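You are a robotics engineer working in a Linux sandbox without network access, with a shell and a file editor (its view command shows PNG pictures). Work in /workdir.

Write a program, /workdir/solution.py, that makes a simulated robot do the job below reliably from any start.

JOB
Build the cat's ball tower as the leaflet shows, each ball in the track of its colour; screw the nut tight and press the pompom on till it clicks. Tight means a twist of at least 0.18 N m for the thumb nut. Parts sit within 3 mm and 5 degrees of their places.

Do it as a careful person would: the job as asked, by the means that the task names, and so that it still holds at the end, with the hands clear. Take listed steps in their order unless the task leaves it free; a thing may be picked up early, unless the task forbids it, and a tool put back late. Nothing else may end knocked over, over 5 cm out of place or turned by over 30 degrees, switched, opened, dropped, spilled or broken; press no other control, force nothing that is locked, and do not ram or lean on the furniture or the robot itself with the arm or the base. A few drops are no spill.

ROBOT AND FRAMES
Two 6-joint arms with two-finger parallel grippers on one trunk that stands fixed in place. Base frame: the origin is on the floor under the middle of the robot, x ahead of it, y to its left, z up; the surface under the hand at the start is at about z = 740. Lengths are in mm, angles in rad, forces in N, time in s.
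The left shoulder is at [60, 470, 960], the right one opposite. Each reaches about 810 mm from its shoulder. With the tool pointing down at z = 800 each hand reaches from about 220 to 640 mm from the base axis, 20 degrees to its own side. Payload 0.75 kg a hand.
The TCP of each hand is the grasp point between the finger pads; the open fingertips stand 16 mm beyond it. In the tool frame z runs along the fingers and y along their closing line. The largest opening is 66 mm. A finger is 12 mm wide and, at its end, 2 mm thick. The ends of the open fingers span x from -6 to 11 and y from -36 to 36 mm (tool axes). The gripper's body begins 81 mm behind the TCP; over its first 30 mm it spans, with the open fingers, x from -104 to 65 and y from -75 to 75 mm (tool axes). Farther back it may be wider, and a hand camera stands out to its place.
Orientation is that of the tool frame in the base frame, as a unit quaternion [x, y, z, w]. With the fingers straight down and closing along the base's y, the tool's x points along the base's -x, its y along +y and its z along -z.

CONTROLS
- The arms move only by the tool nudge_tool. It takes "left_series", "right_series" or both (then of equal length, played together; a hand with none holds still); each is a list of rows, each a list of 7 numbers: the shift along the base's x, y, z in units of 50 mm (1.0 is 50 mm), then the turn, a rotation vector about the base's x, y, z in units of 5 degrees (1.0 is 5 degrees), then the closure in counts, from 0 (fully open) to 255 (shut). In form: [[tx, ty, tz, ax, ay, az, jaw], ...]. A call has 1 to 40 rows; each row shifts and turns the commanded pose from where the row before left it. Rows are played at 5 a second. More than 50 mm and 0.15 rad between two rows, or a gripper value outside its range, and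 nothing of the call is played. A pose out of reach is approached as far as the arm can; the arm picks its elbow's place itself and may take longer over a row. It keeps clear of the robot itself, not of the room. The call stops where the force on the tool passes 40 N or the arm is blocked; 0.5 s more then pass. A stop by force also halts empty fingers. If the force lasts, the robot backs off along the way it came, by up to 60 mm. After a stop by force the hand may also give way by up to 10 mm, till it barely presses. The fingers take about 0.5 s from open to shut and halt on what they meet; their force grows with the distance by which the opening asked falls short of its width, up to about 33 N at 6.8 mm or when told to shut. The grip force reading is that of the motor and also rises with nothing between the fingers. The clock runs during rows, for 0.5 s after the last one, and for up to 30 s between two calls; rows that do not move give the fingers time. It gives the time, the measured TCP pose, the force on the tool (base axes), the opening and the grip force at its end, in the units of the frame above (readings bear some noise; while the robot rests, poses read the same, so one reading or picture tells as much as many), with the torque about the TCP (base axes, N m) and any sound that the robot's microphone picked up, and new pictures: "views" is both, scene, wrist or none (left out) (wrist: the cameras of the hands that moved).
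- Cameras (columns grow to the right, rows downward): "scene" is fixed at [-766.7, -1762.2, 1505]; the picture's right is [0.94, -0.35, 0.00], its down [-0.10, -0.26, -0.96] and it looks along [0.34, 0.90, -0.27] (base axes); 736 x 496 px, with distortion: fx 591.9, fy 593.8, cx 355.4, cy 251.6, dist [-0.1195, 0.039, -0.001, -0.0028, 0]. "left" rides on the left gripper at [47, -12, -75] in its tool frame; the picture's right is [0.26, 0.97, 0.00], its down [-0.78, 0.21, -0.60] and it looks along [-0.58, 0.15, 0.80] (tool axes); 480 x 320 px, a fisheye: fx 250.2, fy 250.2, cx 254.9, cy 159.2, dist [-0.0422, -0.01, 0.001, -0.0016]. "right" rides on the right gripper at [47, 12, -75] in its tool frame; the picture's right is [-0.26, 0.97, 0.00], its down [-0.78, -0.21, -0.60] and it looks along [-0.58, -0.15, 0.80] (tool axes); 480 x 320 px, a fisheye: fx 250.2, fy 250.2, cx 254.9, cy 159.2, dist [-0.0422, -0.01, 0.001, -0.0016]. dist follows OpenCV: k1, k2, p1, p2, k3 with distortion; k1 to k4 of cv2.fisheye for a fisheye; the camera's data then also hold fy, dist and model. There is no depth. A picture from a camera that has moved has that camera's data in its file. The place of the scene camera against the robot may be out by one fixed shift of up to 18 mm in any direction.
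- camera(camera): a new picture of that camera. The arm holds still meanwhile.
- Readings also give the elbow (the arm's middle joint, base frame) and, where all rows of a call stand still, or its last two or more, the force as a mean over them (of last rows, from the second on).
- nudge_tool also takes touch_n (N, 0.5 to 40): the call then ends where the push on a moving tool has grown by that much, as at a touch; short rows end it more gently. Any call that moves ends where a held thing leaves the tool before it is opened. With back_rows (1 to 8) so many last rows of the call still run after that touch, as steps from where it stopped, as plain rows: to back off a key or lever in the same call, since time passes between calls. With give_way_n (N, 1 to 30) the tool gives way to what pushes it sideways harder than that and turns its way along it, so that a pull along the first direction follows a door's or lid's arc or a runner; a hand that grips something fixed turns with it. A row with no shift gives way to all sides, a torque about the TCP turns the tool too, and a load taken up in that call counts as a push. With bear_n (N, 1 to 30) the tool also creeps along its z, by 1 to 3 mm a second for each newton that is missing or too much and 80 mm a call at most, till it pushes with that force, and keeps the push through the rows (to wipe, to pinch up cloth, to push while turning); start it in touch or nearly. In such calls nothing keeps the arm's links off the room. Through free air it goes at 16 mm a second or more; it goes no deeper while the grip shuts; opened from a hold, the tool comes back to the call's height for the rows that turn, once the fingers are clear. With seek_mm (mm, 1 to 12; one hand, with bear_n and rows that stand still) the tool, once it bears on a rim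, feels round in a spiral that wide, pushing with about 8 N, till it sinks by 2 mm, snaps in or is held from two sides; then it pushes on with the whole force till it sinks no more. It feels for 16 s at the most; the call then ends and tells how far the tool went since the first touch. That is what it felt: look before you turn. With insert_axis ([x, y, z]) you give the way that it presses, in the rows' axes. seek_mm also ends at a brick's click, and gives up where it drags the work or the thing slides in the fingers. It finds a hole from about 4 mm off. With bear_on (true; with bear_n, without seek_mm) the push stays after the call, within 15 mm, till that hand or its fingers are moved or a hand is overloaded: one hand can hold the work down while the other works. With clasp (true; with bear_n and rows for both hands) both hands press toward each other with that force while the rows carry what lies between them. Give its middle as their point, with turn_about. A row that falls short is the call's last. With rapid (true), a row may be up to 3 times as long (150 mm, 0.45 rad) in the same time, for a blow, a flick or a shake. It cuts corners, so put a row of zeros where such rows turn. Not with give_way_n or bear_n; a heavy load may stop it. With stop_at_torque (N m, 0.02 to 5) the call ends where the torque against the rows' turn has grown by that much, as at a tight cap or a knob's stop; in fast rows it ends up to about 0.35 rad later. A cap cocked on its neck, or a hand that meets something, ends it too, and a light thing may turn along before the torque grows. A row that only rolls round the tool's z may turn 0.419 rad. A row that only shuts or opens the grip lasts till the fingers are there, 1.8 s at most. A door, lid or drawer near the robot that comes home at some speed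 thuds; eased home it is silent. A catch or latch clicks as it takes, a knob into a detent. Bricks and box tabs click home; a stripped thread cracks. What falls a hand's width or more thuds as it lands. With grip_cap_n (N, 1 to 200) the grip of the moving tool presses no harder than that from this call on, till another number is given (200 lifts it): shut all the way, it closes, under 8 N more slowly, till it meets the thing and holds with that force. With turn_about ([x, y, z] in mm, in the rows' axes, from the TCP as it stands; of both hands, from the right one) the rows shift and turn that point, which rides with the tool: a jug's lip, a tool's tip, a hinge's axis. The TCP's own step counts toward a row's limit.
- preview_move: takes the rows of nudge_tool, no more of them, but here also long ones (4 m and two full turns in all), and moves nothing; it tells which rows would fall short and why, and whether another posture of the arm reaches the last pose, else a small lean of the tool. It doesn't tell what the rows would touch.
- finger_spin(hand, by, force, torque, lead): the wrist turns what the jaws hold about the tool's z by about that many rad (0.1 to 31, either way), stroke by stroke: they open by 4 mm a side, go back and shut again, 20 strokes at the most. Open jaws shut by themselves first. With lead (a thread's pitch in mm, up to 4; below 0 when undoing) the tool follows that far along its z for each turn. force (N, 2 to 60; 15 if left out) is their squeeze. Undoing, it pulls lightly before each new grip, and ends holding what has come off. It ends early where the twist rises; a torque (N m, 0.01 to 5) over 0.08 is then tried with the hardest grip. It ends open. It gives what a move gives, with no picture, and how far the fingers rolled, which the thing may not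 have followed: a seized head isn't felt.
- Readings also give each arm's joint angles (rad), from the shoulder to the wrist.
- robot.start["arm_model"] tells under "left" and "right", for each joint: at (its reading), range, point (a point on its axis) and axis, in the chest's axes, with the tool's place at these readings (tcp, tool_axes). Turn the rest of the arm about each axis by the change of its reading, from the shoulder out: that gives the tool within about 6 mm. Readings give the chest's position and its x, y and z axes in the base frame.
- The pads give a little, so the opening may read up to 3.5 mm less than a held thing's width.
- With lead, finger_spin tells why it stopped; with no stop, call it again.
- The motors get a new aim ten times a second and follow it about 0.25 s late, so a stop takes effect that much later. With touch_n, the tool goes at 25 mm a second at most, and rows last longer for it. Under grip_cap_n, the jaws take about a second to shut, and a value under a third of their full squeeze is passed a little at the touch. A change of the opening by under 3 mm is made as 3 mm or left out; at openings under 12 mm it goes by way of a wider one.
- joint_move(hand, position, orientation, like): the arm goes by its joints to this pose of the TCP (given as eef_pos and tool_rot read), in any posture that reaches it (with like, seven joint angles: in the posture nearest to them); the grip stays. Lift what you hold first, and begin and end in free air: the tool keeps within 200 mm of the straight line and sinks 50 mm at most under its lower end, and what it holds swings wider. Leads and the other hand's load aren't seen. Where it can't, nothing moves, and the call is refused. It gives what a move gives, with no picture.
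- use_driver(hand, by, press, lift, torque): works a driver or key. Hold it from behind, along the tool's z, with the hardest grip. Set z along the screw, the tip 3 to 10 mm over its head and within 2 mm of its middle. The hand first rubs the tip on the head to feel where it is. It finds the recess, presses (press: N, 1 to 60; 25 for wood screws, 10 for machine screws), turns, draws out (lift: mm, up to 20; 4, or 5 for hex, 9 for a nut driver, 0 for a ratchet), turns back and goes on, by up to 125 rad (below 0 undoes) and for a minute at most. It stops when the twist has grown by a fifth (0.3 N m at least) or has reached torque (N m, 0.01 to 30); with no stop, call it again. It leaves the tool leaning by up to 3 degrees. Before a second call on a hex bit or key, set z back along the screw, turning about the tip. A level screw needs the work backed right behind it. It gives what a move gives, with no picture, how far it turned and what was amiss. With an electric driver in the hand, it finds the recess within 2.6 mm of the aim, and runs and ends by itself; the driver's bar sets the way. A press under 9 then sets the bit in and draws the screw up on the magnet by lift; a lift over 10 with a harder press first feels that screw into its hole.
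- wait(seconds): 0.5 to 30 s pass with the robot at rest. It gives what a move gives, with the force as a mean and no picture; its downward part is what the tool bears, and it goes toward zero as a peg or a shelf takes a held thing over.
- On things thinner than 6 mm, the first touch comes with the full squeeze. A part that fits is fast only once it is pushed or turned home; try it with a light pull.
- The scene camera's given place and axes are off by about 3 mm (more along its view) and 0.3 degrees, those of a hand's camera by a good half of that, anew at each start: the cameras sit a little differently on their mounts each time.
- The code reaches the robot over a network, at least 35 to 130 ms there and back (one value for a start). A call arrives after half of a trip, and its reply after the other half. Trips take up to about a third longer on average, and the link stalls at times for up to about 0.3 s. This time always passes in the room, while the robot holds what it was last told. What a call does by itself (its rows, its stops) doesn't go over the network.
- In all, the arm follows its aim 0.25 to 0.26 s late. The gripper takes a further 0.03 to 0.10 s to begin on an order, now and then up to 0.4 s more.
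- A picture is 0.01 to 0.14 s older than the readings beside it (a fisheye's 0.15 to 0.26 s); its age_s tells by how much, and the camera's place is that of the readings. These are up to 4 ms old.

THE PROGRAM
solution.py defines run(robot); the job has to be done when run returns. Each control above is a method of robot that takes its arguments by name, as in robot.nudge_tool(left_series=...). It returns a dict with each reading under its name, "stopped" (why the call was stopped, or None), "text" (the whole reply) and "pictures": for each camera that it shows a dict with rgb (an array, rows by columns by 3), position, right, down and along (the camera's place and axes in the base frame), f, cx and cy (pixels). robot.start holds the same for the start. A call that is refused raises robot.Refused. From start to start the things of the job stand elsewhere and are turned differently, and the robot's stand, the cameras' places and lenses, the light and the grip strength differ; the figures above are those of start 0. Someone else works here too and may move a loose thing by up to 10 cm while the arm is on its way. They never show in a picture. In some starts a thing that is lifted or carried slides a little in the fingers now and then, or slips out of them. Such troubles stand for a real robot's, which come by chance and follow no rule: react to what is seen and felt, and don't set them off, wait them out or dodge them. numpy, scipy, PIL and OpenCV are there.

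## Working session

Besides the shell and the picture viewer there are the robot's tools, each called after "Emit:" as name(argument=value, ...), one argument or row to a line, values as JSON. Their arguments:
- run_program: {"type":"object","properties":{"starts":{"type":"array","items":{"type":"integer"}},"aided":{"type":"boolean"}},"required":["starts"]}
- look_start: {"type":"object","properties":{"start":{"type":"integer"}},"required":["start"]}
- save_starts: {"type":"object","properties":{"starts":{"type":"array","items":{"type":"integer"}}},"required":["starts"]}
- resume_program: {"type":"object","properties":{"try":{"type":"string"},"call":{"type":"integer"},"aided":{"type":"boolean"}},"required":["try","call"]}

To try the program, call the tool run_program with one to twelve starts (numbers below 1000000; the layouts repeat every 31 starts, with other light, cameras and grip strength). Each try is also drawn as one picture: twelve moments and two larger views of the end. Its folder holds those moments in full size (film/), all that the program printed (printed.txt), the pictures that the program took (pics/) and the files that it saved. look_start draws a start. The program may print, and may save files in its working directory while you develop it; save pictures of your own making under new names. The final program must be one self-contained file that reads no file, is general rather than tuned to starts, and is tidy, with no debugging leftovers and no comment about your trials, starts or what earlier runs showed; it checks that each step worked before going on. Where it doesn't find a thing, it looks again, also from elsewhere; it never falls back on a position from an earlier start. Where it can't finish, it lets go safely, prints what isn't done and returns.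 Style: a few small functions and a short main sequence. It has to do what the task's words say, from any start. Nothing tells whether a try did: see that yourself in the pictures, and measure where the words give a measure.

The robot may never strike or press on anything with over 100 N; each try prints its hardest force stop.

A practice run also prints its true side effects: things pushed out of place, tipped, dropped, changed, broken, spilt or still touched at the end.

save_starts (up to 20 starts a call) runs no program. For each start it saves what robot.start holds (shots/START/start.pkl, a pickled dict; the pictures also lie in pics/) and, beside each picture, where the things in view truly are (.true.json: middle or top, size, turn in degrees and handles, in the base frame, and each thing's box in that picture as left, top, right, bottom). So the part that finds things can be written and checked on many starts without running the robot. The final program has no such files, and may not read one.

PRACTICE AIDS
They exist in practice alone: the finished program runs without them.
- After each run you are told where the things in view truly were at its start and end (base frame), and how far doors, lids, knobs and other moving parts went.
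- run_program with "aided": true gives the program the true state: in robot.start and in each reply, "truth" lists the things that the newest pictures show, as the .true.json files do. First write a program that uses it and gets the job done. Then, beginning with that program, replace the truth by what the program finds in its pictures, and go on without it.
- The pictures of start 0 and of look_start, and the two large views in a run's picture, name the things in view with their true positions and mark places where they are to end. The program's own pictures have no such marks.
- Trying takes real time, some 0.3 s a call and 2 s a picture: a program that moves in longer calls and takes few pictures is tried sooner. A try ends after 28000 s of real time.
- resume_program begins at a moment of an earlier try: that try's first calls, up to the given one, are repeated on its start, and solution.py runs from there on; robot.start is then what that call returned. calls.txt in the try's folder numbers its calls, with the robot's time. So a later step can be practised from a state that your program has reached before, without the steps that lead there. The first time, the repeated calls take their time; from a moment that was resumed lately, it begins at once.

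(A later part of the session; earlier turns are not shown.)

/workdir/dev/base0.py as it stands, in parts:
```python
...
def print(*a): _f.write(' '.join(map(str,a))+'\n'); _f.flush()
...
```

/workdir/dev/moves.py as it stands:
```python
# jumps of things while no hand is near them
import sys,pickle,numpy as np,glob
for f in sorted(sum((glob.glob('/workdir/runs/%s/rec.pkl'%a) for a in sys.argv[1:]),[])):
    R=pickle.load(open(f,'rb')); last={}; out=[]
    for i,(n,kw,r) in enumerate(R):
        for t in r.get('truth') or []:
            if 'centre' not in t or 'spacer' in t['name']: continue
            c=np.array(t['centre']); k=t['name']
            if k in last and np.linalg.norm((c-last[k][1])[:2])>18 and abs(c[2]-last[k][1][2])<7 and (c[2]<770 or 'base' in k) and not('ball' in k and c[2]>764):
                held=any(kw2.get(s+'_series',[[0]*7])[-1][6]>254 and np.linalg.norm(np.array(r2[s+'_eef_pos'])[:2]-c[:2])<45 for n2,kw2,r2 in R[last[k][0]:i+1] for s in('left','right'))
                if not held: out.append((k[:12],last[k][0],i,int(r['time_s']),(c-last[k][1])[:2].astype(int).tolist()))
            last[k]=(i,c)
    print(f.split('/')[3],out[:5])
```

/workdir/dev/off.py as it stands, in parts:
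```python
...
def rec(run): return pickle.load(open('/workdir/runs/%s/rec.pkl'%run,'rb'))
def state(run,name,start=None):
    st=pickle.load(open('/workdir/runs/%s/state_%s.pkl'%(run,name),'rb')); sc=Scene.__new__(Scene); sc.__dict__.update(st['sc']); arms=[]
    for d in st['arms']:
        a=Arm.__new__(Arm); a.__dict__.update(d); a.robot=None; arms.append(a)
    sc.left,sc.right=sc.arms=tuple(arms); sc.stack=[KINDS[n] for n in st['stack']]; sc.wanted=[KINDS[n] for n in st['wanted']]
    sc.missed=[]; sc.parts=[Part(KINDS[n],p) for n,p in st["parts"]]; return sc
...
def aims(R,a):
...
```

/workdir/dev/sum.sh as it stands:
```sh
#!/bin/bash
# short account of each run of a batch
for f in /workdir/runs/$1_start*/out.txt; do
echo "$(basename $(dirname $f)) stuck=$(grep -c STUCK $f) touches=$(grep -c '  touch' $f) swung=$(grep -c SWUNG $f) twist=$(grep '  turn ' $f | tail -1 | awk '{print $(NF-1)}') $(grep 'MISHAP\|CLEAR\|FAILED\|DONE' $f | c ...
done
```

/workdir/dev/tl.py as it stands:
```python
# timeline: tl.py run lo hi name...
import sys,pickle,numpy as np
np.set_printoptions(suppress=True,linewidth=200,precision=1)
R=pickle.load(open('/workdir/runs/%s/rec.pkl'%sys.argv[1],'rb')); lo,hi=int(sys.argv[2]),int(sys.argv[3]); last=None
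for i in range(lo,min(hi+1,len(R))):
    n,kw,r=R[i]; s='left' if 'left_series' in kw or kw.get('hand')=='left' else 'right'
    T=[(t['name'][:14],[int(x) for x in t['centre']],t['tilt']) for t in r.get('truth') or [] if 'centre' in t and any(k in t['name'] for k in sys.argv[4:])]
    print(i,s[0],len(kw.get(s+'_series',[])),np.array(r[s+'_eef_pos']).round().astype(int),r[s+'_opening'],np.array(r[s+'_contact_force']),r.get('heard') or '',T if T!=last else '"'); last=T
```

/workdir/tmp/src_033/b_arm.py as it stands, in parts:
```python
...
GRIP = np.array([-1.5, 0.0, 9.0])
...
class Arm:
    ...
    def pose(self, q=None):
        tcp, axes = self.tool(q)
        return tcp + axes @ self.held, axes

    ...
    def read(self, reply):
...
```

Emit:
run_program(
  starts=[7,0,2,5,9,11,18,20,21,23],
  aided=true,
)

```text
start 7: the program ran to its end; ended at 2124 s after 989 calls; force stops 0; side effects: none; picture: runs/033_start7/film.png
truly, at the start (base frame, mm): tower base middle [538.0, -33.0, 850.0], turned -90.0 degrees; blue ball middle [712.0, -398.0, 756.0], turned -57.0 degrees; tower spacer middle [403.0, 332.0, 751.0], turned -86.0 degrees; green track middle [550.0, 262.0, 750.0], turned -90.0 degrees; green ball middle [516.0, -440.0, 756.0], turned 85.0 degrees; tower spacer middle [395.0, 253.0, 751.0], turned -135.0 degrees; yellow track middle [575.0, -308.0, 750.0], turned -90.0 degrees; yellow ball middle [382.0, -332.0, 762.0], turned 177.0 degrees; tower spacer middle [376.0, -99.0, 751.0], turned 87.0 degrees; orange track middle [408.0, -219.0, 750.0], turned -87.0 degrees; orange ball middle [426.0, -430.0, 756.0], turned 137.0 degrees; tower spacer middle [622.0, 120.0, 751.0], turned -98.0 degrees; tower roof middle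 [410.0, 127.0, 749.0], turned -90.0 degrees; thumb nut middle [368.0, -459.0, 747.0], turned -2.0 degrees; pompom teaser middle [575.0, -449.0, 752.0], turned -109.0 degrees; ball stand middle [411.0, -365.0, 744.0], turned -94.0 degrees
truly, at the end (base frame, mm): tower base middle [502.0, 2.0, 850.0], turned -96.0 degrees; blue ball middle [423.0, -30.0, 766.0], turned -6.0 degrees; green track middle [503.0, 2.0, 799.0], turned -121.0 degrees; green ball middle [435.0, -24.0, 808.0], turned 141.0 degrees; yellow track middle [503.0, 2.0, 841.0], turned -87.0 degrees; yellow ball middle [474.0, -53.0, 850.0], turned 165.0 degrees; orange track middle [503.0, 2.0, 883.0], turned -77.0 degrees; orange ball middle [457.0, -16.0, 892.0], turned -132.0 degrees; tower spacer middle [503.0, 2.0, 904.0], turned -121.0 degrees; tower roof middle [503.0, 2.0, 924.0], turned -98.0 degrees; thumb nut middle [502.0, 2.0, 940.0], turned 4.0 degrees; pompom teaser middle [502.0, 2.0, 990.0], turned -95.0 degrees; dental chew box middle [400.0, -528.0, 756.0], turned -6.0 degrees; ball stand middle [411.0, -365.0, 744.0], turned -94.0 degrees; kitten food can middle [395.0, -618.0, 759.0], turned -90.0 degrees; puppy biscuit box middle [495.0, -563.0, 759.0], turned -86.0 degrees
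Mishap: the spacer did not go over the post.
Mishap: the right arm was stopped.
DONE 989

start 0: the program ran to its end; ended at 1566 s after 750 calls; force stops 0; side effects: none; picture: runs/033_start0/film.png
truly, at the start (base frame, mm): tower base middle [488.0, -33.0, 850.0], turned -90.0 degrees; blue ball middle [284.0, -341.0, 756.0], turned -133.0 degrees; tower spacer middle [303.0, 296.0, 751.0], turned 165.0 degrees; green track middle [471.0, 283.0, 750.0], turned -86.0 degrees; green ball middle [311.0, -457.0, 756.0], turned 84.0 degrees; tower spacer middle [319.0, 227.0, 751.0], turned 16.0 degrees; yellow track middle [525.0, -308.0, 750.0], turned -90.0 degrees; yellow ball middle [649.0, -373.0, 756.0], turned -5.0 degrees; tower spacer middle [493.0, 122.0, 751.0], turned -73.0 degrees; orange track middle [372.0, -207.0, 750.0], turned -90.0 degrees; orange ball middle [380.0, -293.0, 756.0], turned -79.0 degrees; tower spacer middle [573.0, 120.0, 751.0], turned -97.0 degrees; tower roof middle [360.0, 127.0, 749.0], turned -90.0 degrees; thumb nut middle [398.0, -461.0, 747.0], turned 161.0 degrees; pompom teaser middle [616.0, -447.0, 752.0], turned -23.0 degrees; ball stand middle [358.0, -368.0, 744.0], turned -90.0 degrees
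truly, at the end (base frame, mm): tower base middle [483.0, -32.0, 850.0], turned -96.0 degrees; blue ball middle [485.0, -117.0, 766.0], turned 27.0 degrees; green track middle [483.0, -32.0, 799.0], turned -110.0 degrees; green ball middle [414.0, -58.0, 808.0], turned 163.0 degrees; yellow track middle [483.0, -32.0, 841.0], turned -73.0 degrees; yellow ball middle [454.0, -85.0, 850.0], turned 16.0 degrees; orange track middle [483.0, -31.0, 883.0], turned -90.0 degrees; orange ball middle [458.0, -74.0, 892.0], turned -62.0 degrees; tower roof middle [483.0, -31.0, 924.0], turned -91.0 degrees; thumb nut middle [483.0, -32.0, 940.0], turned -166.0 degrees; pompom teaser middle [483.0, -32.0, 990.0], turned -120.0 degrees; dental chew box middle [350.0, -528.0, 756.0], turned -6.0 degrees; kitten food can middle [345.0, -618.0, 759.0], turned -90.0 degrees; ball stand middle [358.0, -368.0, 744.0], turned -90.0 degrees; puppy biscuit box middle [445.0, -563.0, 759.0], turned -86.0 degrees; address label middle [575.0, -553.0, 815.0], turned -90.0 degrees
DONE 750

start 2: the program ran to its end; ended at 1476 s after 708 calls; force stops 0; side effects: none; picture: runs/033_start2/film.png
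truly, at the start (base frame, mm): tower base middle [488.0, -33.0, 850.0], turned -90.0 degrees; blue ball middle [632.0, -458.0, 756.0], turned -180.0 degrees; tower spacer middle [330.0, 19.0, 751.0], turned 151.0 degrees; green track middle [477.0, 283.0, 750.0], turned -87.0 degrees; green ball middle [313.0, -46.0, 756.0], turned 168.0 degrees; tower spacer middle [335.0, 284.0, 751.0], turned -91.0 degrees; yellow track middle [525.0, -308.0, 750.0], turned -90.0 degrees; yellow ball middle [363.0, -458.0, 756.0], turned -105.0 degrees; tower spacer middle [490.0, 144.0, 751.0], turned -88.0 degrees; orange track middle [362.0, -211.0, 750.0], turned -92.0 degrees; orange ball middle [418.0, -278.0, 756.0], turned -81.0 degrees; tower spacer middle [544.0, 121.0, 751.0], turned -86.0 degrees; tower roof middle [360.0, 127.0, 749.0], turned -90.0 degrees; thumb nut middle [453.0, -438.0, 747.0], turned -146.0 degrees; pompom teaser middle [277.0, -449.0, 752.0], turned 101.0 degrees; ball stand middle [358.0, -368.0, 744.0], turned -90.0 degrees
truly, at the end (base frame, mm): tower base middle [486.0, -31.0, 850.0], turned -91.0 degrees; blue ball middle [409.0, -67.0, 766.0], turned -105.0 degrees; green track middle [487.0, -30.0, 799.0], turned -108.0 degrees; green ball middle [458.0, -99.0, 808.0], turned 152.0 degrees; yellow track middle [486.0, -31.0, 841.0], turned -67.0 degrees; yellow ball middle [431.0, -60.0, 850.0], turned -29.0 degrees; orange track middle [486.0, -30.0, 883.0], turned -95.0 degrees; orange ball middle [469.0, -78.0, 892.0], turned -87.0 degrees; tower roof middle [487.0, -30.0, 924.0], turned -88.0 degrees; thumb nut middle [486.0, -31.0, 940.0], turned -110.0 degrees; pompom teaser middle [486.0, -31.0, 990.0], turned -109.0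 degrees; dental chew box middle [350.0, -528.0, 756.0], turned -6.0 degrees; puppy biscuit box middle [445.0, -563.0, 759.0], turned -86.0 degrees; ball stand middle [358.0, -368.0, 744.0], turned -90.0 degrees; kitten food can middle [345.0, -618.0, 759.0], turned -90.0 degrees; address label middle [575.0, -553.0, 815.0], turned -90.0 degrees
DONE 708

start 5: the program ran to its end; ended at 1829 s after 835 calls; force stops 0; side effects: none; picture: runs/033_start5/film.png
truly, at the start (base frame, mm): tower base middle [538.0, -83.0, 850.0], turned -90.0 degrees; blue ball middle [325.0, -367.0, 756.0], turned -140.0 degrees; tower spacer middle [381.0, 221.0, 751.0], turned 40.0 degrees; green track middle [553.0, 201.0, 750.0], turned -177.0 degrees; green ball middle [377.0, -387.0, 762.0], turned -90.0 degrees; tower spacer middle [382.0, 283.0, 751.0], turned 14.0 degrees; yellow track middle [575.0, -358.0, 750.0], turned -90.0 degrees; yellow ball middle [369.0, -123.0, 756.0], turned -92.0 degrees; tower spacer middle [501.0, 70.0, 751.0], turned -94.0 degrees; orange track middle [422.0, -258.0, 750.0], turned -90.0 degrees; orange ball middle [518.0, -488.0, 756.0], turned 79.0 degrees; tower spacer middle [605.0, 59.0, 751.0], turned -84.0 degrees; tower roof middle [379.0, 97.0, 749.0], turned -177.0 degrees; thumb nut middle [366.0, -514.0, 747.0], turned -117.0 degrees; pompom teaser middle [697.0, -379.0, 752.0], turned 37.0 degrees; ball stand middle [408.0, -418.0, 744.0], turned -90.0 degrees
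truly, at the end (base frame, mm): tower base middle [492.0, -41.0, 850.0], turned -89.0 degrees; blue ball middle [423.0, -87.0, 766.0], turned -171.0 degrees; green track middle [492.0, -41.0, 799.0], turned -170.0 degrees; green ball middle [425.0, -68.0, 808.0], turned 143.0 degrees; yellow track middle [492.0, -41.0, 841.0], turned -63.0 degrees; yellow ball middle [446.0, -82.0, 850.0], turned 162.0 degrees; orange track middle [492.0, -41.0, 883.0], turned -75.0 degrees; orange ball middle [448.0, -60.0, 892.0], turned 129.0 degrees; tower roof middle [492.0, -41.0, 924.0], turned 180.0 degrees; thumb nut middle [492.0, -41.0, 940.0], turned -82.0 degrees; pompom teaser middle [492.0, -41.0, 990.0], turned -111.0 degrees; ball stand middle [408.0, -418.0, 744.0], turned -90.0 degrees; dental chew box middle [400.0, -578.0, 756.0], turned -6.0 degrees; kitten food can middle [395.0, -668.0, 759.0], turned -90.0 degrees; puppy biscuit box middle [495.0, -613.0, 759.0], turned -86.0 degrees; address label middle [625.0, -603.0, 815.0], turned -90.0 degrees
Mishap: the spacer is no longer where it was.
DONE 835

start 9: the program ran to its end; ended at 1725 s after 837 calls; force stops 0; side effects: none; picture: runs/033_start9/film.png
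truly, at the start (base frame, mm): tower base middle [538.0, -83.0, 850.0], turned -90.0 degrees; blue ball middle [314.0, -526.0, 756.0], turned -125.0 degrees; tower spacer middle [356.0, 204.0, 751.0], turned 126.0 degrees; green track middle [550.0, 212.0, 750.0], turned -90.0 degrees; green ball middle [403.0, -515.0, 756.0], turned 11.0 degrees; tower spacer middle [374.0, 317.0, 751.0], turned -102.0 degrees; yellow track middle [575.0, -358.0, 750.0], turned -90.0 degrees; yellow ball middle [362.0, -348.0, 756.0], turned 63.0 degrees; tower spacer middle [382.0, -117.0, 751.0], turned 93.0 degrees; orange track middle [422.0, -257.0, 750.0], turned -90.0 degrees; orange ball middle [331.0, -407.0, 756.0], turned 145.0 degrees; tower spacer middle [558.0, 66.0, 751.0], turned 135.0 degrees; tower roof middle [410.0, 77.0, 749.0], turned -90.0 degrees; thumb nut middle [509.0, -483.0, 747.0], turned 105.0 degrees; pompom teaser middle [747.0, -391.0, 752.0], turned 111.0 degrees; ball stand middle [408.0, -418.0, 744.0], turned -90.0 degrees
truly, at the end (base frame, mm): tower base middle [459.0, -58.0, 850.0], turned -87.0 degrees; blue ball middle [380.0, -92.0, 766.0], turned -38.0 degrees; green track middle [459.0, -58.0, 799.0], turned -110.0 degrees; green ball middle [393.0, -88.0, 808.0], turned 109.0 degrees; yellow track middle [459.0, -58.0, 841.0], turned -61.0 degrees; yellow ball middle [436.0, -114.0, 850.0], turned 38.0 degrees; orange track middle [459.0, -58.0, 883.0], turned -77.0 degrees; orange ball middle [414.0, -80.0, 892.0], turned 174.0 degrees; tower roof middle [459.0, -58.0, 924.0], turned -107.0 degrees; thumb nut middle [459.0, -58.0, 940.0], turned 142.0 degrees; pompom teaser middle [459.0, -58.0, 990.0], turned -97.0 degrees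; dental chew box middle [400.0, -578.0, 756.0], turned -6.0 degrees; ball stand middle [408.0, -418.0, 744.0], turned -90.0 degrees; kitten food can middle [395.0, -668.0, 759.0], turned -90.0 degrees; puppy biscuit box middle [495.0, -613.0, 759.0], turned -86.0 degrees; address label middle [625.0, -603.0, 815.0], turned -90.0 degrees
DONE 837

start 11: the program ran to its end; ended at 1804 s after 804 calls; force stops 0; side effects: none; picture: runs/033_start11/film.png
truly, at the start (base frame, mm): tower base middle [488.0, -132.0, 850.0], turned -90.0 degrees; blue ball middle [273.0, -487.0, 756.0], turned 164.0 degrees; tower spacer middle [343.0, 177.0, 751.0], turned -73.0 degrees; green track middle [490.0, 177.0, 750.0], turned -86.0 degrees; green ball middle [684.0, -416.0, 756.0], turned -1.0 degrees; tower spacer middle [493.0, 28.0, 751.0], turned -159.0 degrees; yellow track middle [525.0, -407.0, 750.0], turned -90.0 degrees; yellow ball middle [273.0, -429.0, 756.0], turned -47.0 degrees; tower spacer middle [305.0, -105.0, 751.0], turned -157.0 degrees; orange track middle [372.0, -308.0, 750.0], turned -90.0 degrees; orange ball middle [455.0, -559.0, 756.0], turned 70.0 degrees; tower spacer middle [560.0, 26.0, 751.0], turned -110.0 degrees; tower roof middle [360.0, 27.0, 749.0], turned -90.0 degrees; thumb nut middle [366.0, -568.0, 747.0], turned -102.0 degrees; pompom teaser middle [585.0, -558.0, 752.0], turned -126.0 degrees; ball stand middle [358.0, -467.0, 744.0], turned -90.0 degrees
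truly, at the end (base frame, mm): tower base middle [396.0, -105.0, 850.0], turned -90.0 degrees; blue ball middle [368.0, -186.0, 766.0], turned 176.0 degrees; green track middle [396.0, -105.0, 799.0], turned -105.0 degrees; green ball middle [370.0, -173.0, 808.0], turned 41.0 degrees; yellow track middle [396.0, -105.0, 841.0], turned -54.0 degrees; yellow ball middle [374.0, -162.0, 850.0], turned -92.0 degrees; orange track middle [396.0, -105.0, 883.0], turned -71.0 degrees; orange ball middle [352.0, -124.0, 892.0], turned 150.0 degrees; tower roof middle [396.0, -105.0, 924.0], turned -101.0 degrees; thumb nut middle [396.0, -105.0, 940.0], turned -48.0 degrees; pompom teaser middle [396.0, -105.0, 990.0], turned -109.0 degrees; ball stand middle [358.0, -467.0, 744.0], turned -90.0 degrees; dental chew box middle [350.0, -628.0, 756.0], turned -6.0 degrees; puppy biscuit box middle [445.0, -662.0, 759.0], turned -86.0 degrees; kitten food can middle [345.0, -718.0, 759.0], turned -90.0 degrees; address label middle [575.0, -653.0, 815.0], turned -90.0 degrees
Mishap: no green track was found within reach.
DONE 804

start 18: the program ran to its end; ended at 1807 s after 848 calls; force stops 0; side effects: none; picture: runs/033_start18/film.png
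truly, at the start (base frame, mm): tower base middle [488.0, -33.0, 850.0], turned -90.0 degrees; blue ball middle [296.0, -451.0, 756.0], turned -105.0 degrees; tower spacer middle [308.0, 316.0, 751.0], turned 171.0 degrees; green track middle [500.0, 262.0, 750.0], turned -90.0 degrees; green ball middle [693.0, -284.0, 756.0], turned 36.0 degrees; tower spacer middle [334.0, 251.0, 751.0], turned -148.0 degrees; yellow track middle [525.0, -308.0, 750.0], turned -90.0 degrees; yellow ball middle [509.0, -188.0, 756.0], turned 134.0 degrees; tower spacer middle [368.0, 347.0, 751.0], turned -83.0 degrees; orange track middle [361.0, -215.0, 750.0], turned -94.0 degrees; orange ball middle [566.0, -183.0, 756.0], turned 171.0 degrees; tower spacer middle [277.0, 239.0, 751.0], turned 91.0 degrees; tower roof middle [360.0, 127.0, 749.0], turned -90.0 degrees; thumb nut middle [743.0, -357.0, 747.0], turned 159.0 degrees; pompom teaser middle [586.0, -452.0, 752.0], turned 178.0 degrees; ball stand middle [358.0, -368.0, 744.0], turned -90.0 degrees
truly, at the end (base frame, mm): tower base middle [487.0, -44.0, 850.0], turned -100.0 degrees; blue ball middle [483.0, -130.0, 766.0], turned 118.0 degrees; green track middle [488.0, -45.0, 799.0], turned -126.0 degrees; green ball middle [476.0, -117.0, 808.0], turned 135.0 degrees; yellow track middle [488.0, -45.0, 841.0], turned -80.0 degrees; yellow ball middle [475.0, -104.0, 850.0], turned 10.0 degrees; orange track middle [488.0, -45.0, 883.0], turned -105.0 degrees; orange ball middle [460.0, -87.0, 892.0], turned -168.0 degrees; tower roof middle [488.0, -45.0, 924.0], turned -96.0 degrees; thumb nut middle [487.0, -44.0, 940.0], turned 165.0 degrees; pompom teaser middle [487.0, -44.0, 990.0], turned -109.0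 degrees; dental chew box middle [350.0, -528.0, 756.0], turned -6.0 degrees; kitten food can middle [345.0, -618.0, 759.0], turned -90.0 degrees; ball stand middle [358.0, -368.0, 744.0], turned -90.0 degrees; puppy biscuit box middle [445.0, -563.0, 759.0], turned -86.0 degrees; address label middle [575.0, -553.0, 815.0], turned -90.0 degrees
Mishap: the tower has been moved.
DONE 848

start 20: the program ran to its end; ended at 1543 s after 741 calls; force stops 0; side effects: none; picture: runs/033_start20/film.png
truly, at the start (base frame, mm): tower base middle [488.0, -83.0, 850.0], turned -90.0 degrees; blue ball middle [644.0, -498.0, 756.0], turned -178.0 degrees; tower spacer middle [308.0, 204.0, 751.0], turned -118.0 degrees; green track middle [500.0, 212.0, 750.0], turned -90.0 degrees; green ball middle [394.0, -519.0, 756.0], turned -2.0 degrees; tower spacer middle [489.0, 78.0, 751.0], turned 161.0 degrees; yellow track middle [525.0, -358.0, 750.0], turned -90.0 degrees; yellow ball middle [563.0, -221.0, 756.0], turned 91.0 degrees; tower spacer middle [558.0, 81.0, 751.0], turned 85.0 degrees; orange track middle [372.0, -258.0, 750.0], turned -90.0 degrees; orange ball middle [398.0, -406.0, 760.0], turned 136.0 degrees; tower spacer middle [341.0, -93.0, 751.0], turned 63.0 degrees; tower roof middle [346.0, 96.0, 749.0], turned -93.0 degrees; thumb nut middle [488.0, -490.0, 747.0], turned 11.0 degrees; pompom teaser middle [703.0, -389.0, 752.0], turned -22.0 degrees; ball stand middle [362.0, -421.0, 744.0], turned -80.0 degrees
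truly, at the end (base frame, mm): tower base middle [471.0, -58.0, 850.0], turned -91.0 degrees; blue ball middle [392.0, -91.0, 766.0], turned -113.0 degrees; green track middle [471.0, -59.0, 799.0], turned -115.0 degrees; green ball middle [402.0, -86.0, 808.0], turned 94.0 degrees; yellow track middle [472.0, -58.0, 841.0], turned -66.0 degrees; yellow ball middle [445.0, -114.0, 850.0], turned 113.0 degrees; orange track middle [472.0, -58.0, 883.0], turned -82.0 degrees; orange ball middle [426.0, -77.0, 892.0], turned -136.0 degrees; tower roof middle [472.0, -58.0, 924.0], turned -95.0 degrees; thumb nut middle [471.0, -58.0, 940.0], turned 42.0 degrees; pompom teaser middle [471.0, -58.0, 990.0], turned -160.0 degrees; ball stand middle [362.0, -421.0, 744.0], turned -80.0 degrees; dental chew box middle [350.0, -578.0, 756.0], turned -6.0 degrees; puppy biscuit box middle [445.0, -613.0, 759.0], turned -86.0 degrees; kitten food can middle [345.0, -668.0, 759.0], turned -90.0 degrees; address label middle [575.0, -603.0, 815.0], turned -90.0 degrees
DONE 741

start 21: the program ran to its end; ended at 1700 s after 850 calls; force stops 0; side effects: none; picture: runs/033_start21/film.png
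truly, at the start (base frame, mm): tower base middle [538.0, -33.0, 850.0], turned -90.0 degrees; blue ball middle [457.0, -497.0, 756.0], turned -79.0 degrees; tower spacer middle [348.0, 320.0, 751.0], turned -44.0 degrees; green track middle [620.0, 301.0, 750.0], turned 179.0 degrees; green ball middle [360.0, -343.0, 760.0], turned -162.0 degrees; tower spacer middle [351.0, -77.0, 751.0], turned 111.0 degrees; yellow track middle [575.0, -308.0, 750.0], turned -90.0 degrees; yellow ball middle [710.0, -427.0, 756.0], turned 171.0 degrees; tower spacer middle [472.0, 258.0, 751.0], turned 139.0 degrees; orange track middle [422.0, -208.0, 750.0], turned -90.0 degrees; orange ball middle [390.0, -465.0, 756.0], turned 11.0 degrees; tower spacer middle [604.0, 166.0, 751.0], turned 61.0 degrees; tower roof middle [410.0, 127.0, 749.0], turned -90.0 degrees; thumb nut middle [509.0, -437.0, 747.0], turned 111.0 degrees; pompom teaser middle [722.0, -302.0, 752.0], turned 154.0 degrees; ball stand middle [396.0, -352.0, 744.0], turned -89.0 degrees
truly, at the end (base frame, mm): tower base middle [514.0, -9.0, 850.0], turned -95.0 degrees; blue ball middle [433.0, -35.0, 766.0], turned 31.0 degrees; green track middle [514.0, -9.0, 799.0], turned 148.0 degrees; green ball middle [480.0, -75.0, 808.0], turned -173.0 degrees; tower spacer middle [514.0, -9.0, 904.0], turned 88.0 degrees; yellow track middle [514.0, -9.0, 841.0], turned -80.0 degrees; yellow ball middle [456.0, -30.0, 850.0], turned -145.0 degrees; orange track middle [514.0, -9.0, 883.0], turned -89.0 degrees; orange ball middle [468.0, -27.0, 892.0], turned 98.0 degrees; tower roof middle [514.0, -9.0, 924.0], turned -107.0 degrees; thumb nut middle [514.0, -9.0, 940.0], turned 132.0 degrees; pompom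 teaser middle [514.0, -9.0, 990.0], turned -122.0 degrees; dental chew box middle [400.0, -529.0, 756.0], turned -7.0 degrees; kitten food can middle [395.0, -618.0, 759.0], turned -90.0 degrees; ball stand middle [395.0, -352.0, 744.0], turned -89.0 degrees; puppy biscuit box middle [495.0, -563.0, 759.0], turned -86.0 degrees
DONE 850

start 23: the program ran to its end; ended at 1698 s after 750 calls; force stops 0; side effects: none; picture: runs/033_start23/film.png
truly, at the start (base frame, mm): tower base middle [488.0, -32.0, 850.0], turned -90.0 degrees; blue ball middle [561.0, -458.0, 756.0], turned 87.0 degrees; tower spacer middle [299.0, 389.0, 751.0], turned -165.0 degrees; green track middle [500.0, 262.0, 750.0], turned -90.0 degrees; green ball middle [337.0, -99.0, 756.0], turned -178.0 degrees; tower spacer middle [365.0, 286.0, 751.0], turned -108.0 degrees; yellow track middle [525.0, -307.0, 750.0], turned -90.0 degrees; yellow ball middle [310.0, -457.0, 756.0], turned -80.0 degrees; tower spacer middle [561.0, -187.0, 751.0], turned 61.0 degrees; orange track middle [353.0, -221.0, 750.0], turned -88.0 degrees; orange ball middle [330.0, -374.0, 760.0], turned 127.0 degrees; tower spacer middle [572.0, 115.0, 751.0], turned 114.0 degrees; tower roof middle [360.0, 127.0, 749.0], turned -90.0 degrees; thumb nut middle [403.0, -464.0, 747.0], turned -6.0 degrees; pompom teaser middle [495.0, -198.0, 752.0], turned -146.0 degrees; ball stand middle [354.0, -365.0, 744.0], turned -88.0 degrees
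truly, at the end (base frame, mm): tower base middle [482.0, -33.0, 850.0], turned -90.0 degrees; blue ball middle [405.0, -70.0, 766.0], turned 150.0 degrees; green track middle [483.0, -32.0, 799.0], turned -121.0 degrees; green ball middle [457.0, -101.0, 808.0], turned 166.0 degrees; yellow track middle [483.0, -32.0, 841.0], turned -68.0 degrees; yellow ball middle [429.0, -60.0, 850.0], turned 2.0 degrees; orange track middle [483.0, -32.0, 883.0], turned -68.0 degrees; orange ball middle [463.0, -77.0, 892.0], turned 144.0 degrees; tower roof middle [483.0, -33.0, 924.0], turned -87.0 degrees; thumb nut middle [482.0, -33.0, 940.0], turned 38.0 degrees; pompom teaser middle [482.0, -33.0, 990.0], turned -97.0 degrees; dental chew box middle [350.0, -528.0, 756.0], turned -6.0 degrees; puppy biscuit box middle [445.0, -562.0, 759.0], turned -86.0 degrees; kitten food can middle [345.0, -618.0, 759.0], turned -90.0 degrees; ball stand middle [354.0, -365.0, 744.0], turned -88.0 degrees; address label middle [575.0, -553.0, 815.0], turned -90.0 degrees
Mishap: the spacer is no longer where it was.
DONE 750
```

```bash
cd /workdir; cp -r src tmp/src_033; bash dev/sum.sh 033; python dev/moves.py '033_*' | grep -v '\[\]$' | cut -c1-200; grep -h check_tower runs/033_*/out.txt | awk '{k=$2; if($3=="ball")k="ball"; s=$(NF-1); d=$NF; n[k]++; if(s<0.3)lo[k]++; if(d>5)printf "%s %s %s; ", $2,s,d} END{for(k in n)print "\n" k,n[k],"low",lo[k]}'; grep -B9 MISHAP runs/033_start18/out.txt | cut -c1-140 | tail -10
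```

```text
033_start0 stuck=3 touches=2 swung=1 twist=0.37 DONE;
033_start11 stuck=1 touches=2 swung=0 twist=0.39 MISHAP no green track was found within reach;DONE;
033_start18 stuck=1 touches=2 swung=1 twist=0.31  tower has been moved;DONE;
033_start2 stuck=1 touches=2 swung=0 twist=0.39 DONE;
033_start20 stuck=2 touches=2 swung=0 twist=0.35 DONE;
033_start21 stuck=0 touches=2 swung=0 twist=0.34 DONE;
033_start23 stuck=2 touches=2 swung=0 twist=0.33  spacer is no longer where it was;DONE;
033_start5 stuck=3 touches=2 swung=0 twist=0.37  spacer is no longer where it was;DONE;
033_start7 stuck=1 touches=2 swung=0 twist=0.37  spacer did not go over the post; right arm was stopped;DONE;
033_start9 stuck=1 touches=5 swung=0 twist=0.35 DONE;
orange 0.28 6.0; spacer 0.42 11.1; orange 0.36 5.1; orange 0.35 6.7; 
spacer 42 low 

nut 10 low 

ball 40 low 1
  sight spacer [ 0.08 -0.24  0.  ] 0.81
  at grip [ 0.21 -0.71  0.4 ] [-1.4 -0.6  2.6]
  closed 32.4
  held spacer swing 1.4 (0.82) [ 0.27 -0.11  0.27] 0.79 32.4 
  carry 35 [42, 42, 42, 42, 42, 42, 42, 74, 118, 162, 162, 162, 226, 230] True
  held spacer swing 3.4 (0.90) [ 0.08 -0.39  0.07] 0.9 32.1 
  tower orange track 873 [-0.46 -0.1 ] 0.72
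  tower orange track 873 [  4.7  -10.08] 0.42
  check_tower spacer 0.42 11.1
MISHAP the tower has been moved
```

```bash
cd /workdir; grep -n -B22 -A3 'MISHAP' runs/033_start7/out.txt | cut -c1-170 | grep -v 'cand' | head -64; grep -n 'place tower\|aside\|MISHAP\|^parts' runs/033_start11/out.txt | cut -c1-260
```

```text
112-      sink [ 0.06 -0.02  0.34] 853 [-1.5  2.1  1.7]
113-      sink [-0.05 -0.11 -0.21] 823 [-0.5 -0.1  0.4]
114-      sink [-0.19 -0.12 -1.14] 795 [-1.   1.1  1.7]
115-      sink [-0.26  0.51  1.1 ] 790 [-2.5  0.2  2.6]
116-  seat [-0.26  0.51  1.1 ] [-2.5  0.2  2.6]
117-  truth [('tower base', [508.0, -8.0, 850.0], 0), ('green track', [509.0, -8.0, 799.0], 0)]
118-spacer [(0.2, 'left'), (0.2, 'left'), (0.27, 'right')]
119-  tower green track 789 [0.26 0.47] 0.76
120-  sight spacer [-0.38  0.24  0.  ] 0.97
121-      sink [ 5.5  -4.26  4.49] 803 [-1.3  1.1  0.8]
122-      sink [-2.08  1.97 -3.17] 776 [ 0.  -0.9  2.4]
123-  sight spacer [-0.03  0.01  0.  ] 0.96
124-      sink [ 2.12 -3.7   2.75] 760 [-0.2  1.1  1.9]
125-  sight spacer [-0.32 -0.28  0.  ] 0.94
126-  at grip [0.11 0.39 0.04] [ 0.5 -1.8 -1.8]
127-  closed 32.5
128-  held spacer swing 2.3 (1.01) [-0.08 -0.1  -0.08] 0.98 32.5 
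129-  carry 31 [42, 42, 42, 42, 42, 42, 78, 78, 78, 78, 226, 230] True
130-  held spacer swing 2.6 (0.98) [0.02 0.58 0.  ] 0.96 32.5 
131-  tower green track 789 [0.18 0.43] 0.76
132-  tower green track 789 [0.14 0.23] 0.52
133-  check_tower spacer 0.52 0.3
134:MISHAP the spacer did not go over the post
135-  carry 27 [230, 230, 230, 230, 230, 230, 230, 230, 230, 230] True
136-      sink [-0.95 -0.87 -0.11] 746 [-0.4 -0.4  0.1]
137-      sink [0.59 0.86 1.09] 740 [-1.5  1.6  3.8]
--
502-  truth [501.07  -1.16] [('tower base', [502.0, 2.0, 850.0], -96.0, 0), ('thumb nut', [502.0, 2.0, 940.0], 4.0, 0)]
503-== state tight call 854
504-  tower nut 933 [ 0.01 -0.7 ] 0.92
505-  sight cap [0.27 0.83 0.  ] 1
506-  sight pompom [-0.12 -0.72  0.  ] 0.98
507-  teaser [ 579.81 -425.33  740.  ] [ 561.25 -478.9   740.  ] 56.69484808493811 -109.10813758356656 [('pompom teaser', [575.0, -449.0, 752.0], -109.0, 91)]
508-  options [(np.float64(16.54), 28), (np.float64(25.28), 36), (np.float64(40.46), 44)]
509-turn teaser 1.3043537352568184 cap 0 0.44505788331149954 30 0 [ 546.08 -343.86  740.  ] -98.34714012669126
510-  sight cap [ 0.23 -1.19  0.  ] 1
511-      sink [-3.14 -1.37 -2.46] 791 [-0.3  0.6  0.2]
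512-      sink [4.16 0.71 2.74] 780 [-4.5 -1.4  0.3]
513-  sight cap [-2.3   0.08  0.  ] 1
514-      sink [ 2.01 -0.77  2.8 ] 758 [0.5 0.1 0.9]
515-  sight cap [ 2.43 -0.35  0.  ] 1
516-  at grip [-3.54  0.3  -0.7 ] [-1.1 -0.2 -0.3]
517-  closed 22.8
518-  carry 34 [42, 42, 42, 42, 42, 42, 42, 42, 42] True
519-      sink [-1.56 -0.66 -0.1 ] 746 [-4.  -1.   0.6]
520-      sink [3.08 0.22 2.1 ] 741 [ 0.6 -0.5  1.8]
521-      sink [-4.3  -0.02  0.94] 740 [ 5.5 -0.7  5.3]
522-  put [-4.3  -0.02 -0.06] [ 5.5 -0.7  5.3]
523-   #878 nudge_tool 1847.1 None ['right hand out of reach, approached as far as the arm can: row 7 (row 7: joint 5 at its end (1 is at the shoulder); short by 11.0 mm 
524:MISHAP the right arm was stopped
525-  tower nut 933 [ 0.   -0.09] 1.0
526-  tower nut 933 [-0.42  0.43] 0.92
40:parts [('yellow track', array([ 525., -410.,  740.])), ('orange track', array([ 372., -310.,  740.])), ('roof', array([361.,  25., 740.])), ('blue ball', array([ 273., -489.,  740.])), ('green ball', array([ 685., -419.,  740.])), ('yellow ball', array([ 27
42:place tower [-96.  30.   0.] 66.65580695105552 -10.526212306191724 ['roof', 'spacer']
43:aside roof left [353.74  71.9  740.  ] 0.03 44 0.15362281119444696
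57:aside spacer left [317.74 224.9  740.  ] 2.243199469457006 44 0.030245742506854256
137:MISHAP no green track was found within reach
178:parts [('green track', array([492., 175., 740.])), ('yellow track', array([ 525., -410.,  740.])), ('orange track', array([ 372., -310.,  740.])), ('roof', array([355.,  74., 740.])), ('green ball', array([ 685., -419.,  740.])), ('yellow ball', array([ 27
```

```bash
cd /workdir; grep -n 'cand green track\|^cal' runs/033_start11/out.txt | cut -c1-200; grep '#878' runs/033_start7/out.txt | cut -c120-520; python - <<'EOF'
exec(open('/workdir/dev/off.py').read())
R=rec('033_start7'); sc=state('033_start7','tight')
for i,aim,q,r,kw in aims(R,sc.right):
    if 874<=i<=878: print(i,aim,q)
n=[i for i,(nm,kw,r) in enumerate(R) if 'left_series' in kw and kw['left_series'][-1][6]>254 and r['left_eef_pos'][2]>950]
sc=state('033_start7','survey'); L=sc.left; L.held=GRIP
for i,aim,q,r,kw in aims(R,L):
    if i in n and 120<i<175: print(i,len(kw['left_series']),aim,q,L.pose()[0].round(1),L.force)
EOF
```

```text
1:cal 37 0.18739462554549136 [-0.84  0.07  0.11  3.44 -0.2  -2.11  2.66  0.75  1.02 -0.57  0.78 -3.89] [ 0.45  0.08 -0.21 -1.9  -0.39 -3.59 -2.65 -0.76  0.35 -1.37 -0.5   1.64]
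2:    cand green track 0.85 0.17 [497. 156. 740.]
140:    cand green track 0.92 0.75 [492. 175. 740.]
s end (1 is at the shoulder); short by 11.0 mm and 0.0 rad)']
874 [0.14 1.11 0.8  0.32 1.61 0.59] [0.14 1.13 0.77 0.31 1.63 0.58]
875 [0.14 1.11 0.8  0.32 1.63 0.59] [0.14 1.13 0.78 0.32 1.65 0.58]
876 [0.14 1.11 0.8  0.32 1.63 0.59] [0.14 1.13 0.78 0.32 1.65 0.58]
877 [0.15 0.99 0.86 0.31 1.68 0.62] [0.15 1.04 0.83 0.3  1.7  0.62]
878 [ 0.42  0.16  1.6  -0.4   0.98 -1.76] [0.14 0.94 0.42 0.39 2.14 0.79]
142 23 [0.53 0.41 1.37 0.58 0.77 2.12] [0.53 0.41 1.4  0.57 0.77 2.12] [523.6 105.6 985.6] [-3.6  1.2 -1.6]
143 1 [0.53 0.41 1.37 0.58 0.77 2.12] [0.53 0.41 1.4  0.57 0.77 2.12] [523.7 105.6 985.7] [-2.7  1.8 -1.4]
144 3 [0.52 0.39 1.42 0.61 0.75 2.08] [0.53 0.41 1.42 0.6  0.76 2.1 ] [521.9 105.1 980.8] [ 1.3 -1.3 -0.5]
145 12 [0.7  0.64 0.95 0.5  0.9  2.25] [0.7  0.66 0.95 0.49 0.91 2.26] [508.3 -14.  997.1] [-3.8  2.6 -2.7]
146 1 [0.7  0.64 0.95 0.5  0.9  2.25] [0.7  0.66 0.95 0.49 0.91 2.26] [508.4 -14.  997.2] [-2.5  0.7 -2.5]
147 3 [0.69 0.64 0.99 0.52 0.87 2.22] [0.7  0.66 1.   0.51 0.87 2.23] [507.5 -11.9 981.7] [ 3.1 -2.3 -0.1]
148 3 [0.69 0.66 0.98 0.51 0.89 2.24] [0.7  0.68 0.99 0.5  0.89 2.24] [508.1 -10.1 974.6] [-3.7  3.  -1.5]
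149 3 [0.7  0.64 0.98 0.51 0.88 2.24] [0.69 0.67 0.99 0.5  0.89 2.24] [508.2  -9.9 974.8] [-0.8 -0.1 -1.3]
150 3 [0.7  0.63 0.98 0.51 0.88 2.24] [0.7  0.67 0.99 0.5  0.88 2.24] [507.8 -11.6 976.6] [ 1.8 -0.7 -2.2]
151 3 [0.69 0.62 0.98 0.51 0.89 2.24] [0.7  0.67 0.98 0.5  0.89 2.24] [508.7 -12.3 980.8] [-0.8  0.  -3. ]
152 3 [0.69 0.61 0.99 0.51 0.89 2.24] [0.7  0.67 0.98 0.5  0.89 2.24] [508.5 -12.3 985.7] [ 2.6 -2.1 -2.8]
153 6 [0.69 0.65 1.02 0.52 0.86 2.21] [0.7  0.67 1.02 0.51 0.86 2.22] [508.  -10.1 972.2] [ 0.6 -0.9 -0.9]
154 6 [0.69 0.66 1.05 0.54 0.82 2.19] [0.7  0.67 1.05 0.53 0.83 2.2 ] [507.3  -9.4 960.7] [ 1.3 -0.3 -0.7]
155 6 [0.69 0.67 1.07 0.57 0.8  2.16] [0.69 0.69 1.06 0.56 0.81 2.16] [508.6 -11.3 949.3] [0.5 0.  0.3]
```

```bash
cd /workdir; python - <<'EOF'
exec(open('/workdir/dev/off.py').read())
R=rec('033_start7'); print(R[0][2]['arm_model']['right']['range'])
n=[i for i,(nm,kw,r) in enumerate(R) if 'left_series' in kw and kw['left_series'][-1][6]>254 and r['left_eef_pos'][2]>950]
sc=state('033_start7','survey'); L=sc.left; L.held=GRIP
for i,aim,q,r,kw in aims(R,L):
    if i in n and 175<=i<205: print(i,len(kw['left_series']),(1000*aim).astype(int),(1000*(q-aim)).astype(int),L.pose()[0].round(1),L.force)
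EOF
```

```text
[[-3.05433, 3.05433], [-1.81514, 1.22173], [0.0, 0.0], [0.03491, 3.10669], [-3.05433, 3.05433], [-1.8326, 2.19911], [-3.05433, 3.05433]]
184 33 [  924   630   976  -512   901 -2547] [-2 22 19  4  0 -2] [509.3  -4.6 986.9] [-1.3  2.4 -0.9]
185 1 [  924   630   976  -512   901 -2547] [-2 21 14  5  1 -3] [509.6  -4.9 988.9] [-1.3  3.2 -1.9]
186 1 [  924   630   976  -512   901 -2547] [-2 21 15  2  0 -1] [509.7  -5.  989.2] [-0.4  2.7 -1.8]
187 3 [  926   650  1016  -507   872 -2509] [-3 11 -5  0  8 -6] [508.   -6.7 976.3] [-0.3 -0.1  1.4]
188 3 [  927   635   986  -503   866 -2519] [-3 27  0  4 12 -2] [509.6 -11.3 985.7] [-1.8  1.4 -0.4]
189 3 [  927   629  1011  -522   862 -2519] [ -2  33 -11   4   7   0] [510.4  -9.8 981.9] [ 1.2 -2.3  0.6]
190 3 [  927   623  1017  -506   875 -2519] [ -2  38 -13   8  10  -7] [507.   -8.  978.6] [ 1.5 -0.8 -0.4]
191 3 [  927   619  1019  -510   863 -2519] [ -2  42 -13  11  11  -8] [507.3  -9.6 978.7] [ 2.5 -2.7  0.4]
192 3 [  914   614  1019  -513   863 -2514] [  0  46 -12   5   9 -10] [512.8  -4.7 979.5] [ 2.4 -1.6  0.1]
```

```bash
cd /workdir; cat > dev/twist.sh <<'EOF'
for f in /workdir/runs/$1_start*/out.txt; do echo "$(basename $(dirname $f)) $(grep screw $f | tail -1 | awk '{print $3,$4}') | $(grep '  turn ' $f | tail -1 | awk '{print $2}') $(grep '  turn ' $f | awk '{print $(NF-1)}' | tail -12 | tr '\n' ' ')"; done
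EOF
bash dev/twist.sh 033; bash dev/twist.sh 029; grep -h 'press' runs/033_*/out.txt | grep snap | cut -c1-80
```

```text
033_start0 24 29 | 2196 0.04 0.05 0.06 0.04 0.03 0.1 0.11 0.13 0.16 0.12 0.28 0.37 
033_start11 24 15 | 2184 0.0 0.04 -0.01 -0.1 -0.04 -0.02 0.08 0.11 0.09 0.16 0.24 0.39 
033_start18 24 29 | 2196 0.03 0.01 0.07 0.05 0.09 -0.01 0.03 0.08 0.11 0.1 0.24 0.31 
033_start2 24 29 | 2184 0.03 0.02 0.03 0.08 0.02 0.08 0.07 0.16 0.14 0.12 0.24 0.39 
033_start20 24 22 | 2184 0.03 0.05 0.05 -0.03 0.07 0.06 0.1 0.12 0.04 0.09 0.18 0.35 
033_start21 20 36 | 2210 -0.01 -0.06 0.02 0.12 0.1 0.16 0.07 0.04 0.1 0.1 0.28 0.34 
033_start23 24 29 | 2184 0.08 0.04 0.03 0.11 0.07 0.1 0.14 0.07 0.22 0.3 0.3 0.33 
033_start5 24 29 | 2184 -0.01 0.03 0.05 0.08 -0.02 0.02 0.07 0.08 0.08 0.19 0.22 0.37 
033_start7 20 36 | 2230 0.08 -0.06 0.07 0.04 0.01 -0.0 0.08 0.09 0.18 0.12 0.17 0.37 
033_start9 24 22 | 2172 0.02 0.04 0.0 0.0 0.02 0.03 0.06 0.08 0.1 0.17 0.24 0.35 
029_start1 20 36 | 2190 -0.06 0.01 -0.07 -0.0 0.01 0.09 0.09 0.15 0.21 0.22 0.29 0.31 
029_start10 24 22 | 2172 -0.01 0.08 0.02 -0.03 -0.03 0.02 0.07 0.03 0.08 0.11 0.17 0.3 
029_start12 24 29 | 2208 -0.13 -0.11 0.03 0.03 -0.05 0.03 0.08 0.07 0.18 0.24 0.29 0.42 
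029_start14 24 29 | 2316 -0.0 0.06 0.05 0.03 0.13 0.07 0.1 0.09 0.24 0.07 0.29 0.39 
029_start15 24 29 | 2208 0.01 0.05 -0.04 0.03 0.04 0.01 0.06 0.03 0.13 0.2 0.09 0.32 
029_start16 20 36 | 2190 0.08 -0.02 -0.01 -0.04 0.03 0.01 -0.01 0.09 0.13 0.19 0.29 0.34 
029_start17 24 29 | 2220 0.03 -0.01 0.05 -0.04 0.08 -0.01 0.12 0.21 0.21 0.22 0.28 0.34 
029_start3 24 15 | 2184 -0.02 0.03 0.03 0.04 0.04 0.08 0.12 0.2 0.13 0.22 0.26 0.36 
029_start4 24 29 | 2220 0.06 0.06 0.03 0.09 0.09 -0.04 0.1 0.12 0.16 0.22 0.21 0.39 
029_start6 24 15 | 2184 -0.01 0.04 -0.04 0.04 0.08 0.06 0.12 0.07 0.17 0.19 0.28 0.43 
029_start7  |  
029_start8 24 22 | 2172 -0.07 0.03 -0.06 0.01 -0.06 0.02 0.05 0.08 0.15 0.13 0.25 0.43 
  press 18 [-0.1  0.2 -1. ] [-2.4 -4.2 21.4] 22.7 ['snap']
  press 21 [ 0.7  0.3 -1.3] [-0.3 -0.2 21.8] 22.6 ['snap']
  press 21 [ 0.8  0.8 -5.8] [ 1.8  1.1 21.5] 23.0 ['snap']
  press 15 [ 0.7  0.5 -1.7] [-0.7  0.2 15.3] 23.0 ['snap']
  press 12 [ 0.   0.1 -1.1] [ 0.3 -0.9 13.6] 23.0 ['snap']
  press 12 [-0.5 -0.2 -0.9] [ 6.4  5.4 12.1] 22.8 ['snap']
  press 12 [ 0.2  0.3 -1.2] [-6.8 -7.2 15.5] 22.7 ['snap']
  press 15 [ 0.9  0.6 -1.2] [-2.1 -1.2 15. ] 23.1 ['snap']
  press 15 [-0.2  0.1 -1.1] [-5.2 -5.6 18.9] 22.8 ['snap']
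  press 18 [-0.  -0.2 -1.4] [-3.2 -3.3 22.5] 22.7 ['snap']
```

```bash
cd /workdir; python dev/tl.py 029_start7 54 64 'tower base' | cut -c1-130; echo; python dev/tl.py 033_start7 54 62 'tower base' | cut -c1-130; grep -n 'haul\|place tower' runs/029_start7/out.txt | cut -c1-120 | tail -4
```

```text
54 r 2 [511 -16 806] 11.5 [-0.4 -7.1 -3.5]  [('tower base', [521, -17, 850], 0)]
55 r 2 [507 -12 806] 11.5 [-0.4 -6.4 -2.7]  [('tower base', [517, -13, 850], 0)]
56 r 2 [502  -6 806] 11.5 [-0.3 -5.1 -6.9]  [('tower base', [511, -8, 851], 0)]
57 r 3 [500  -6 806] 11.5 [1.  2.5 0. ]  [('tower base', [510, -6, 850], 0)]
58 r 3 [502  -7 806] 39.5 [1.3 0.8 1.1]  "
59 r 15 [505  -4 984] 39.5 [ 1.1  1.2 -0.9]  "
60 r 8 [ 501   -5 1000] 65.5 [3.1 3.2 0.6]  [('tower base', [549, -57, 850], 0)]
61 r 1 [ 501   -5 1000] 65.5 [ 3.6  4.5 -0.2]  "
62 r 8 [543 -59 994] 65.5 [ 1.6  2.6 -1.2]  "
63 r 1 [543 -59 994] 65.5 [ 2.4  2.5 -0.2]  "
64 r 28 [363 -96 831] 65.5 [-0.7  0.   0.4]  "

54 r 2 [527 -32 804] 11.2 [ 0.9 -0.9 -1.1]  [('tower base', [537, -33, 850], 0)]
55 r 2 [520 -25 804] 11.5 [ 1.  -0.4 -3.9]  [('tower base', [531, -26, 851], 0)]
56 r 2 [519 -24 804] 11.5 [ 2.4  0.5 -3.6]  [('tower base', [529, -25, 850], 0)]
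57 r 2 [516 -21 804] 11.5 [ 2.2  1.6 -1.4]  [('tower base', [526, -22, 850], 0)]
58 r 2 [511 -17 804] 11.5 [-0.2 -2.3 -2.5]  [('tower base', [521, -18, 851], 0)]
59 r 2 [500  -8 804] 11.5 [-0.9 -1.3 -4.6]  [('tower base', [510, -8, 851], 0)]
60 r 3 [498  -7 804] 11.5 [-1.4 -1.6  0.3]  [('tower base', [508, -8, 850], 0)]
61 r 3 [499  -8 804] 39.5 [-1.6  0.1  0.8]  "
62 r 15 [ 502   -7 1003] 39.5 [ 2.7  3.7 -0.1]  "
53:  haul [  9.73 -11.38   0.34] [-2.16  2.7   4.  ] [-0.3 -4.4 -3.1] 11.5
54:  haul [ 6.56 -7.56  0.09] [-2.38  2.92  4.  ] [-0.4 -7.1 -3.5] 11.5
55:  haul [ 2.09 -3.53  0.02] [-2.22  3.07  4.  ] [-0.4 -6.4 -2.7] 11.5
56:  haul [-3.06  1.44  0.18] [-1.59  3.13  4.  ] [-0.3 -5.1 -6.9] 11.5
```

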